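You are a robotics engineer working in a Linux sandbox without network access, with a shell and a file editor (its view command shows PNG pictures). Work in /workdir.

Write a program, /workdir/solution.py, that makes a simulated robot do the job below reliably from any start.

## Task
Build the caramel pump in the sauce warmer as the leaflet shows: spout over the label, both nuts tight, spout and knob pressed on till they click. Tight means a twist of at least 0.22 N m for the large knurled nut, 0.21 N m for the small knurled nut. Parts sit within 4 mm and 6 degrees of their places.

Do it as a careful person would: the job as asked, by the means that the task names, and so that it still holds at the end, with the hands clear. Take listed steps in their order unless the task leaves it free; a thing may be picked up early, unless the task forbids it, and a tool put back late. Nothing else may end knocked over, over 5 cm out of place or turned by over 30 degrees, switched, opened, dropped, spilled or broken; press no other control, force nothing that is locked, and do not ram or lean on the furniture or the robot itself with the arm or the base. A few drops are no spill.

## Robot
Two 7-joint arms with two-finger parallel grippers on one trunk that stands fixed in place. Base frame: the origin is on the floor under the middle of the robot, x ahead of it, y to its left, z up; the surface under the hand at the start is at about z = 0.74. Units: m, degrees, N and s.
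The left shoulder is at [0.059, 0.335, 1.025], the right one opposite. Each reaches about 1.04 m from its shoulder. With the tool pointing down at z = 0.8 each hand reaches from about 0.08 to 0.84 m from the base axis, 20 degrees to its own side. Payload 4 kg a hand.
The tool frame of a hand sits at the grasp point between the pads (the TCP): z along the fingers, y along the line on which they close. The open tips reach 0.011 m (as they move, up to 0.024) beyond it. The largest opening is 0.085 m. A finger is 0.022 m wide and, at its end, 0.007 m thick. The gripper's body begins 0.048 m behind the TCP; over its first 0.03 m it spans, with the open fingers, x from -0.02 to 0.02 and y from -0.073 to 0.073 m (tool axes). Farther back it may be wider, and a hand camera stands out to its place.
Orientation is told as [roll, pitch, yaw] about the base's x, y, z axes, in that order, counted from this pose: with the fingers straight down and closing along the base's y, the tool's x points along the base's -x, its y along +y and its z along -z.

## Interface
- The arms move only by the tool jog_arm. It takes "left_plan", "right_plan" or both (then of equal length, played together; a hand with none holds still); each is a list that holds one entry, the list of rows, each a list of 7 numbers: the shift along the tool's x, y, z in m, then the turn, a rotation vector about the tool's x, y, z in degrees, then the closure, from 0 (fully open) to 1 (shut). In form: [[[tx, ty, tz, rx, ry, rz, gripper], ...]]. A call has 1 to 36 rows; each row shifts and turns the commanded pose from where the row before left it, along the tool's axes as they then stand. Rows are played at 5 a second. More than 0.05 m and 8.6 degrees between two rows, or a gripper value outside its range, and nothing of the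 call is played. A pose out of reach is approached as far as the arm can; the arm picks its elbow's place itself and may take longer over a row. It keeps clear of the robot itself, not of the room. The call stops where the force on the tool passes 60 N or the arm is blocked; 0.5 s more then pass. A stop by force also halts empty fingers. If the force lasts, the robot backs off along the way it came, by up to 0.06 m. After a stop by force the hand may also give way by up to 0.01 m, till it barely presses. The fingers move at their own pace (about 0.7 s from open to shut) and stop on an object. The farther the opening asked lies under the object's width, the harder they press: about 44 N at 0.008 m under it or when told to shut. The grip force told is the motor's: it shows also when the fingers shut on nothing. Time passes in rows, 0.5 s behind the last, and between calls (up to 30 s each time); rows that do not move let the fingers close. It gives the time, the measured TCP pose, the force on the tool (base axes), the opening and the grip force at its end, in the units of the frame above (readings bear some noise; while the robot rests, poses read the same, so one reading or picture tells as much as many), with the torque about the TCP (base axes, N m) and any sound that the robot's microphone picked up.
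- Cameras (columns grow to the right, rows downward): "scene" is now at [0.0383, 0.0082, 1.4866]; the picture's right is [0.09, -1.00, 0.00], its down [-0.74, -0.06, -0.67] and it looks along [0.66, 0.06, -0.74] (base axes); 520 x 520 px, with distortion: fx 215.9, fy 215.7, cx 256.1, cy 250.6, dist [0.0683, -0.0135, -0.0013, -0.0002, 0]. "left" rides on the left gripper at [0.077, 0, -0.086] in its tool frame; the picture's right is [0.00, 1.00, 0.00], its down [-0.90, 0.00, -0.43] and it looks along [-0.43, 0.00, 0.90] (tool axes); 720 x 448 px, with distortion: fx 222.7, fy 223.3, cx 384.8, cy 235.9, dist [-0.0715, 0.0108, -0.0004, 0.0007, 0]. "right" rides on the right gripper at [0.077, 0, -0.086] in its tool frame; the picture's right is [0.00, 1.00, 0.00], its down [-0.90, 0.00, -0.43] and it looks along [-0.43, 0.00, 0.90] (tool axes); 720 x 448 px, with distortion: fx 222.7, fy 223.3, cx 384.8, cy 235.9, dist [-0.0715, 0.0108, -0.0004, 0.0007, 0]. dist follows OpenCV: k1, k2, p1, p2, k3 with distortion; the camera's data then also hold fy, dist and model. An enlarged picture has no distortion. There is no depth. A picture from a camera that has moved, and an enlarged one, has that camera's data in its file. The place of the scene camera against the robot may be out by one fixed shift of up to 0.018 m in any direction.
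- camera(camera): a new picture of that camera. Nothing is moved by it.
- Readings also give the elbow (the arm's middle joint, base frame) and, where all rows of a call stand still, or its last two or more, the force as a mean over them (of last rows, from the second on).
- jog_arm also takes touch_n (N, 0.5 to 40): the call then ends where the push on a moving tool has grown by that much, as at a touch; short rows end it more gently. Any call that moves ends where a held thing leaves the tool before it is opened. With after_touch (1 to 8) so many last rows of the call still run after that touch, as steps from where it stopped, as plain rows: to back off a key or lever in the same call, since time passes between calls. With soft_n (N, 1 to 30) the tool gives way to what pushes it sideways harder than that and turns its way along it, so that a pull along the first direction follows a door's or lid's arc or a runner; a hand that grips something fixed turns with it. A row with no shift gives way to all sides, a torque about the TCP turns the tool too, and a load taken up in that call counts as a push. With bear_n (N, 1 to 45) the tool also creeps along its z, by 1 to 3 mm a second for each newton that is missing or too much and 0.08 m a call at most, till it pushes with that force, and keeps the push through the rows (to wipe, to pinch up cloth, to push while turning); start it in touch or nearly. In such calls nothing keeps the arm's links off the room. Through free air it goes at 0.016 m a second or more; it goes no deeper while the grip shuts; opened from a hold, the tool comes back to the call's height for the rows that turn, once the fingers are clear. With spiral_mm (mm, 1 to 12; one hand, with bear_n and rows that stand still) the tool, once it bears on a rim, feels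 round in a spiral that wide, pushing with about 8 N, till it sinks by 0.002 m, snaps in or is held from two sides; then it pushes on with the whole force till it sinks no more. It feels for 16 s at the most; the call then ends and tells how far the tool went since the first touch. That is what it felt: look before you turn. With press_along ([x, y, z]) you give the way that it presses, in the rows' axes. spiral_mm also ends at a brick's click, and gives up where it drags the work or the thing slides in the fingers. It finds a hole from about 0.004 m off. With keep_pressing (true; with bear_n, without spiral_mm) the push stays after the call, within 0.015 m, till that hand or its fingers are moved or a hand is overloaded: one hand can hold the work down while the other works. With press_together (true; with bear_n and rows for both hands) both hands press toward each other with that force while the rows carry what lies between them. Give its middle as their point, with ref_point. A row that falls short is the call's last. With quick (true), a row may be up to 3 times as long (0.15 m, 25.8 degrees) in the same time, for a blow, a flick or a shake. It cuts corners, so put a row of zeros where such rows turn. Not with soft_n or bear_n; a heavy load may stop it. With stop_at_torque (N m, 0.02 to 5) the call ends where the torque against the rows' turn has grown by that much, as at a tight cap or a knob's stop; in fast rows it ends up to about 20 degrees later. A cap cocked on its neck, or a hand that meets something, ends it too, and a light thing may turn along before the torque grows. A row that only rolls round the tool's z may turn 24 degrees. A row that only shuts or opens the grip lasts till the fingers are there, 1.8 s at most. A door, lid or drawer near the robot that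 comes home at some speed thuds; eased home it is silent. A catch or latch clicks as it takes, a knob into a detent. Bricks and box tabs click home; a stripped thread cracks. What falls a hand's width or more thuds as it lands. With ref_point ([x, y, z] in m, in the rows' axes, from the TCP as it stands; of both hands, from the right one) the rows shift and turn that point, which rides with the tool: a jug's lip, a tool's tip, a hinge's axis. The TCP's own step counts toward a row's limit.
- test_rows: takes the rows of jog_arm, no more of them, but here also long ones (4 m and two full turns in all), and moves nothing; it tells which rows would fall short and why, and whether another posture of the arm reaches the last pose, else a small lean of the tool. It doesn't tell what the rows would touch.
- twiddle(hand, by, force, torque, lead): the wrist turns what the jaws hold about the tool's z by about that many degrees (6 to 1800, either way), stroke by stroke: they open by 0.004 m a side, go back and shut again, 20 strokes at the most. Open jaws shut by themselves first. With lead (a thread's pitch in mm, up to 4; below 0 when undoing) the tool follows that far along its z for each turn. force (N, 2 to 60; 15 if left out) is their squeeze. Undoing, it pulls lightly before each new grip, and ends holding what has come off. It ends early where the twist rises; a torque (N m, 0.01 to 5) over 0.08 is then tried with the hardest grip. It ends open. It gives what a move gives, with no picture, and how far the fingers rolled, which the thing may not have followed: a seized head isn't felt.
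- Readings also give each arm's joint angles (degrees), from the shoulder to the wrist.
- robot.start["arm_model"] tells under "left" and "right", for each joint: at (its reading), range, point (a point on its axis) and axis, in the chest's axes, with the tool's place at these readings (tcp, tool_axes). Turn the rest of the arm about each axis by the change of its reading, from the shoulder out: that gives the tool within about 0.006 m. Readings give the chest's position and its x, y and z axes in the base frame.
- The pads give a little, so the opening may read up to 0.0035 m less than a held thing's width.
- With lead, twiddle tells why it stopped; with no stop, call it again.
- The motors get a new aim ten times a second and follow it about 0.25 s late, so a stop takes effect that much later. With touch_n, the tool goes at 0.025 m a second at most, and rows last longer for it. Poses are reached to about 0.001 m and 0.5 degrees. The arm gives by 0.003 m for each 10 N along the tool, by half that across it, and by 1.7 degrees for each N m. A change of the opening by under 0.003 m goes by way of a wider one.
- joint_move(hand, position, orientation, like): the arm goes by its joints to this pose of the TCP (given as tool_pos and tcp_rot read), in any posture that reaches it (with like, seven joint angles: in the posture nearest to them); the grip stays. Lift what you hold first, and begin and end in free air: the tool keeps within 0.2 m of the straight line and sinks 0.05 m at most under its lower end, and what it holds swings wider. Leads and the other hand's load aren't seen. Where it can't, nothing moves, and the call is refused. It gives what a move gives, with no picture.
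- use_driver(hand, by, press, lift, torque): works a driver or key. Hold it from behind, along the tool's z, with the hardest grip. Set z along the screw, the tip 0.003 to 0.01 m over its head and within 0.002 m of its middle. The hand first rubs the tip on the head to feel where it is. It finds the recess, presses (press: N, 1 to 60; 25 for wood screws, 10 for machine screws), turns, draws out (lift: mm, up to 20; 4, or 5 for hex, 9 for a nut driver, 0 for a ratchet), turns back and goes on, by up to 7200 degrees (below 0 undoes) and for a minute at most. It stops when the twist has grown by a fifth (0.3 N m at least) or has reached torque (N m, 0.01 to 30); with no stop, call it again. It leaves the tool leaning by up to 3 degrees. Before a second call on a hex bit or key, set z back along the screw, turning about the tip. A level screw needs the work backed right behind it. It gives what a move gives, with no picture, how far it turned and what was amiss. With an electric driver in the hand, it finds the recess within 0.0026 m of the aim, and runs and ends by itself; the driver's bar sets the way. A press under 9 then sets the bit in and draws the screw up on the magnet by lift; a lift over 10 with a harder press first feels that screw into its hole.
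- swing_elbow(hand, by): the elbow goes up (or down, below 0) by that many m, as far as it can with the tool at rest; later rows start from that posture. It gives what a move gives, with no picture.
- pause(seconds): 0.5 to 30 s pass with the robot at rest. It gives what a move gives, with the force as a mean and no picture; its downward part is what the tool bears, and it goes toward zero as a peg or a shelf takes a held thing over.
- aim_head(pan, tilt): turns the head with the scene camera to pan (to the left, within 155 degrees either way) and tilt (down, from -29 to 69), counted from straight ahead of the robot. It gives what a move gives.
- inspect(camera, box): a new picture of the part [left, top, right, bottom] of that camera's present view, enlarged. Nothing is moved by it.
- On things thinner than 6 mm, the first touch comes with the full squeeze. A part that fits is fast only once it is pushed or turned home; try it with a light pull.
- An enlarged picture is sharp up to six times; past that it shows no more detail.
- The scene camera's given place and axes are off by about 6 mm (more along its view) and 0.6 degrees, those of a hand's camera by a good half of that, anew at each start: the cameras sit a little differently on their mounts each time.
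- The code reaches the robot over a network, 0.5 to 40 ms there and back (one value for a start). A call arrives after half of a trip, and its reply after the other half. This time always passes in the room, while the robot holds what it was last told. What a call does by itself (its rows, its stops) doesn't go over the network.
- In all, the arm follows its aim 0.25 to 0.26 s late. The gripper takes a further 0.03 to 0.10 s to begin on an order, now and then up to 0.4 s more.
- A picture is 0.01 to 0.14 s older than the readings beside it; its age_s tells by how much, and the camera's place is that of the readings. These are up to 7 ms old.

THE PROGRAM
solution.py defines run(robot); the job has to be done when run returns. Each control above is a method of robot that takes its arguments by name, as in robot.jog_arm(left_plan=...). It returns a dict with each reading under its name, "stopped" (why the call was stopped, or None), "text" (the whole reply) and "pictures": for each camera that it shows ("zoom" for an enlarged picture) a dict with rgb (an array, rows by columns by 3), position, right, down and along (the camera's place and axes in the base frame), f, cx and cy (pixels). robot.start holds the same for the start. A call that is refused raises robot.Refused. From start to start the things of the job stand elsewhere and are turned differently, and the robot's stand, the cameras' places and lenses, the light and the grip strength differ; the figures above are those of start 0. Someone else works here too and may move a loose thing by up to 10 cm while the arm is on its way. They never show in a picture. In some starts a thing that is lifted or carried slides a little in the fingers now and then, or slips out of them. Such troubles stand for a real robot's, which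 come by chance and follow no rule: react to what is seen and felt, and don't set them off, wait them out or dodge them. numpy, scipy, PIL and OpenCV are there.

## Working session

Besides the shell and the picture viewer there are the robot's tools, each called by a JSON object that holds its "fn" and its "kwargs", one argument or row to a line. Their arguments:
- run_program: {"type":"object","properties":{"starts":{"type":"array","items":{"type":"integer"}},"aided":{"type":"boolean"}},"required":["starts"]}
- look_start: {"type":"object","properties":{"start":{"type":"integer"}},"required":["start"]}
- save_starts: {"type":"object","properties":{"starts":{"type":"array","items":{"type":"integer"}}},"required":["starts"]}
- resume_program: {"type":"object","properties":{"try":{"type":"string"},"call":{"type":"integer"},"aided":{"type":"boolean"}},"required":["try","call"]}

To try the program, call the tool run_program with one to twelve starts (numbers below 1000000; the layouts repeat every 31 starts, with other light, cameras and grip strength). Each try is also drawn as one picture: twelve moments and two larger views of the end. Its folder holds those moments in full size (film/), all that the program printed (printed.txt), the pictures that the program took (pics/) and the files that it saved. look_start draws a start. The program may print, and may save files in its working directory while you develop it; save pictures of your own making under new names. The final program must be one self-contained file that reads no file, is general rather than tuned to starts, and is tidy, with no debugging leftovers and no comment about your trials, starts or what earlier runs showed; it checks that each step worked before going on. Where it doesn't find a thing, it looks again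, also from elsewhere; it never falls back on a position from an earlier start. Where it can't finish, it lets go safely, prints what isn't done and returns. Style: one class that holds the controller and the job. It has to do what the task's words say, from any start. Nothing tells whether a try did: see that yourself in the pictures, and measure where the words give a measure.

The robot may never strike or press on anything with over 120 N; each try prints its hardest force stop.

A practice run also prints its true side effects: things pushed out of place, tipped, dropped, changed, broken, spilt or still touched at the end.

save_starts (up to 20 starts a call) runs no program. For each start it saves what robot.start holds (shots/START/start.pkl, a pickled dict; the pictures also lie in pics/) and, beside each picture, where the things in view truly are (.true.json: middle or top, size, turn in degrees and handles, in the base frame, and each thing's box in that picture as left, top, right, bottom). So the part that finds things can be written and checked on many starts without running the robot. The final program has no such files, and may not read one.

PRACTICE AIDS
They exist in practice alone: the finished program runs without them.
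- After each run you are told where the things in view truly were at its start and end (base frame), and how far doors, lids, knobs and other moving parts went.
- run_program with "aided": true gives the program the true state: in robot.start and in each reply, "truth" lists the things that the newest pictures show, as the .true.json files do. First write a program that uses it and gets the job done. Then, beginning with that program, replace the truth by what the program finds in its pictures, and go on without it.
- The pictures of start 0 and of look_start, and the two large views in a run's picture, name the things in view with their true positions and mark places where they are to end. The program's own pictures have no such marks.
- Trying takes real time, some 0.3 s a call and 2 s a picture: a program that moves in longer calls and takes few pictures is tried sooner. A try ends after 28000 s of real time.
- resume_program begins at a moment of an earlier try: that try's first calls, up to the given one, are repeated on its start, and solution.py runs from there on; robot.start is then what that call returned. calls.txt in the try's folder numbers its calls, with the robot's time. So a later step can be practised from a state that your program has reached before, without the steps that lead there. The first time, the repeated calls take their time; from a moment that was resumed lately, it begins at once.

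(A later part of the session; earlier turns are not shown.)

View /workdir/v/s043a.png

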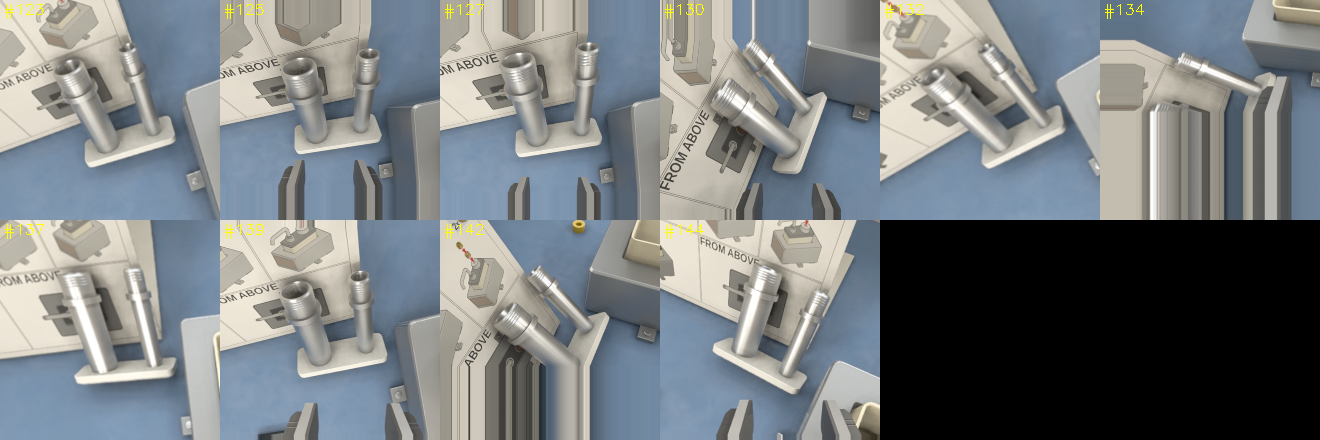

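View /workdir/v/s043.png

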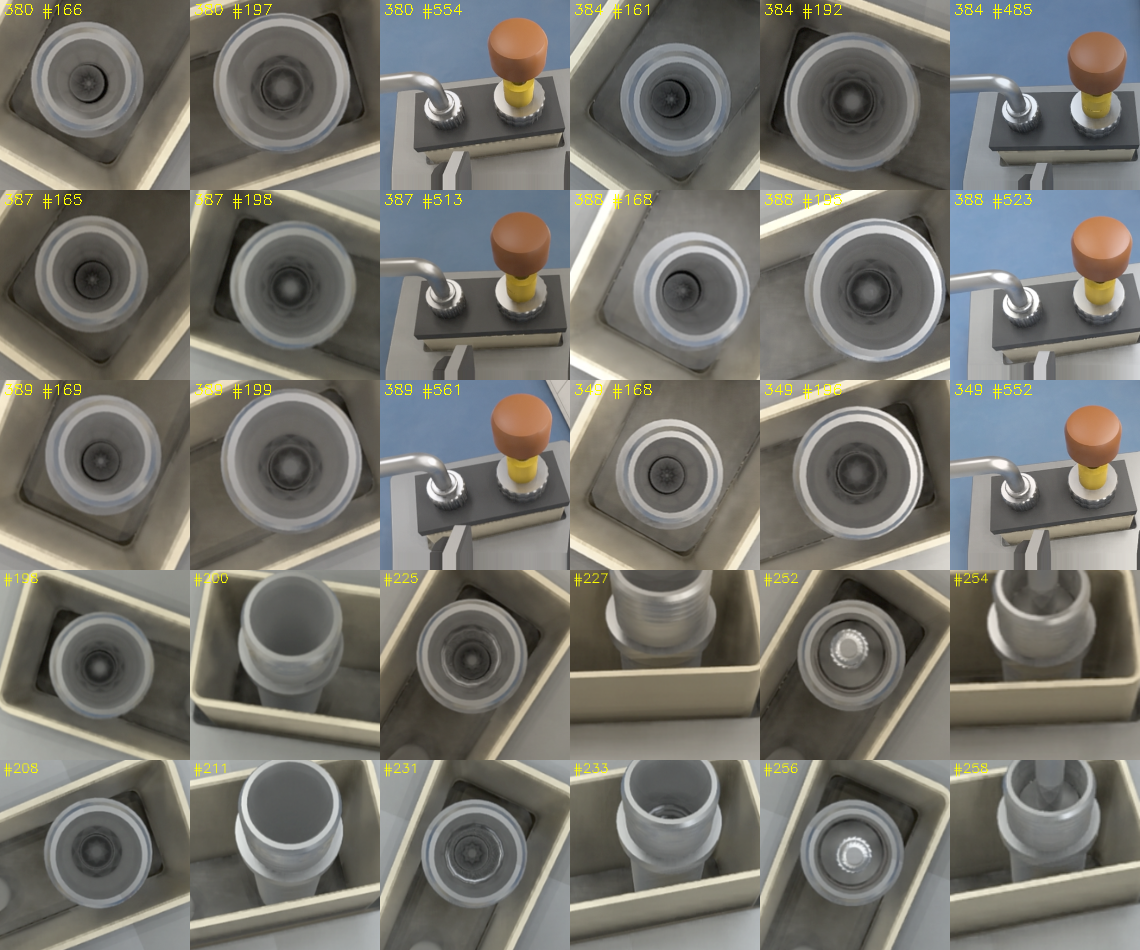

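```bash
cd /workdir; cmp solution.py runs/043_start390/solution.py && echo same-as-tested; grep -c "^class " solution.py; grep -n "^import\|^from" solution.py; grep -n -i "truth\|pickle\|open(\|debug\|TODO\|imwrite" solution.py; awk 'length>100' solution.py | wc -l; grep -c slipped runs/043_start*/printed.txt
```

```text
same-as-tested
1
9:from contextlib import suppress
10:from itertools import product
11:from types import SimpleNamespace
13:import cv2
14:import numpy as np
15:from scipy.ndimage import distance_transform_edt, gaussian_filter1d
16:from scipy.spatial import ConvexHull
17:from scipy.spatial.transform import Rotation
0
runs/043_start353/printed.txt:1
runs/043_start380/printed.txt:1
runs/043_start381/printed.txt:0
runs/043_start382/printed.txt:0
runs/043_start383/printed.txt:2
runs/043_start384/printed.txt:2
runs/043_start385/printed.txt:0
runs/043_start386/printed.txt:1
runs/043_start387/printed.txt:0
runs/043_start388/printed.txt:0
runs/043_start389/printed.txt:1
runs/043_start390/printed.txt:0
```

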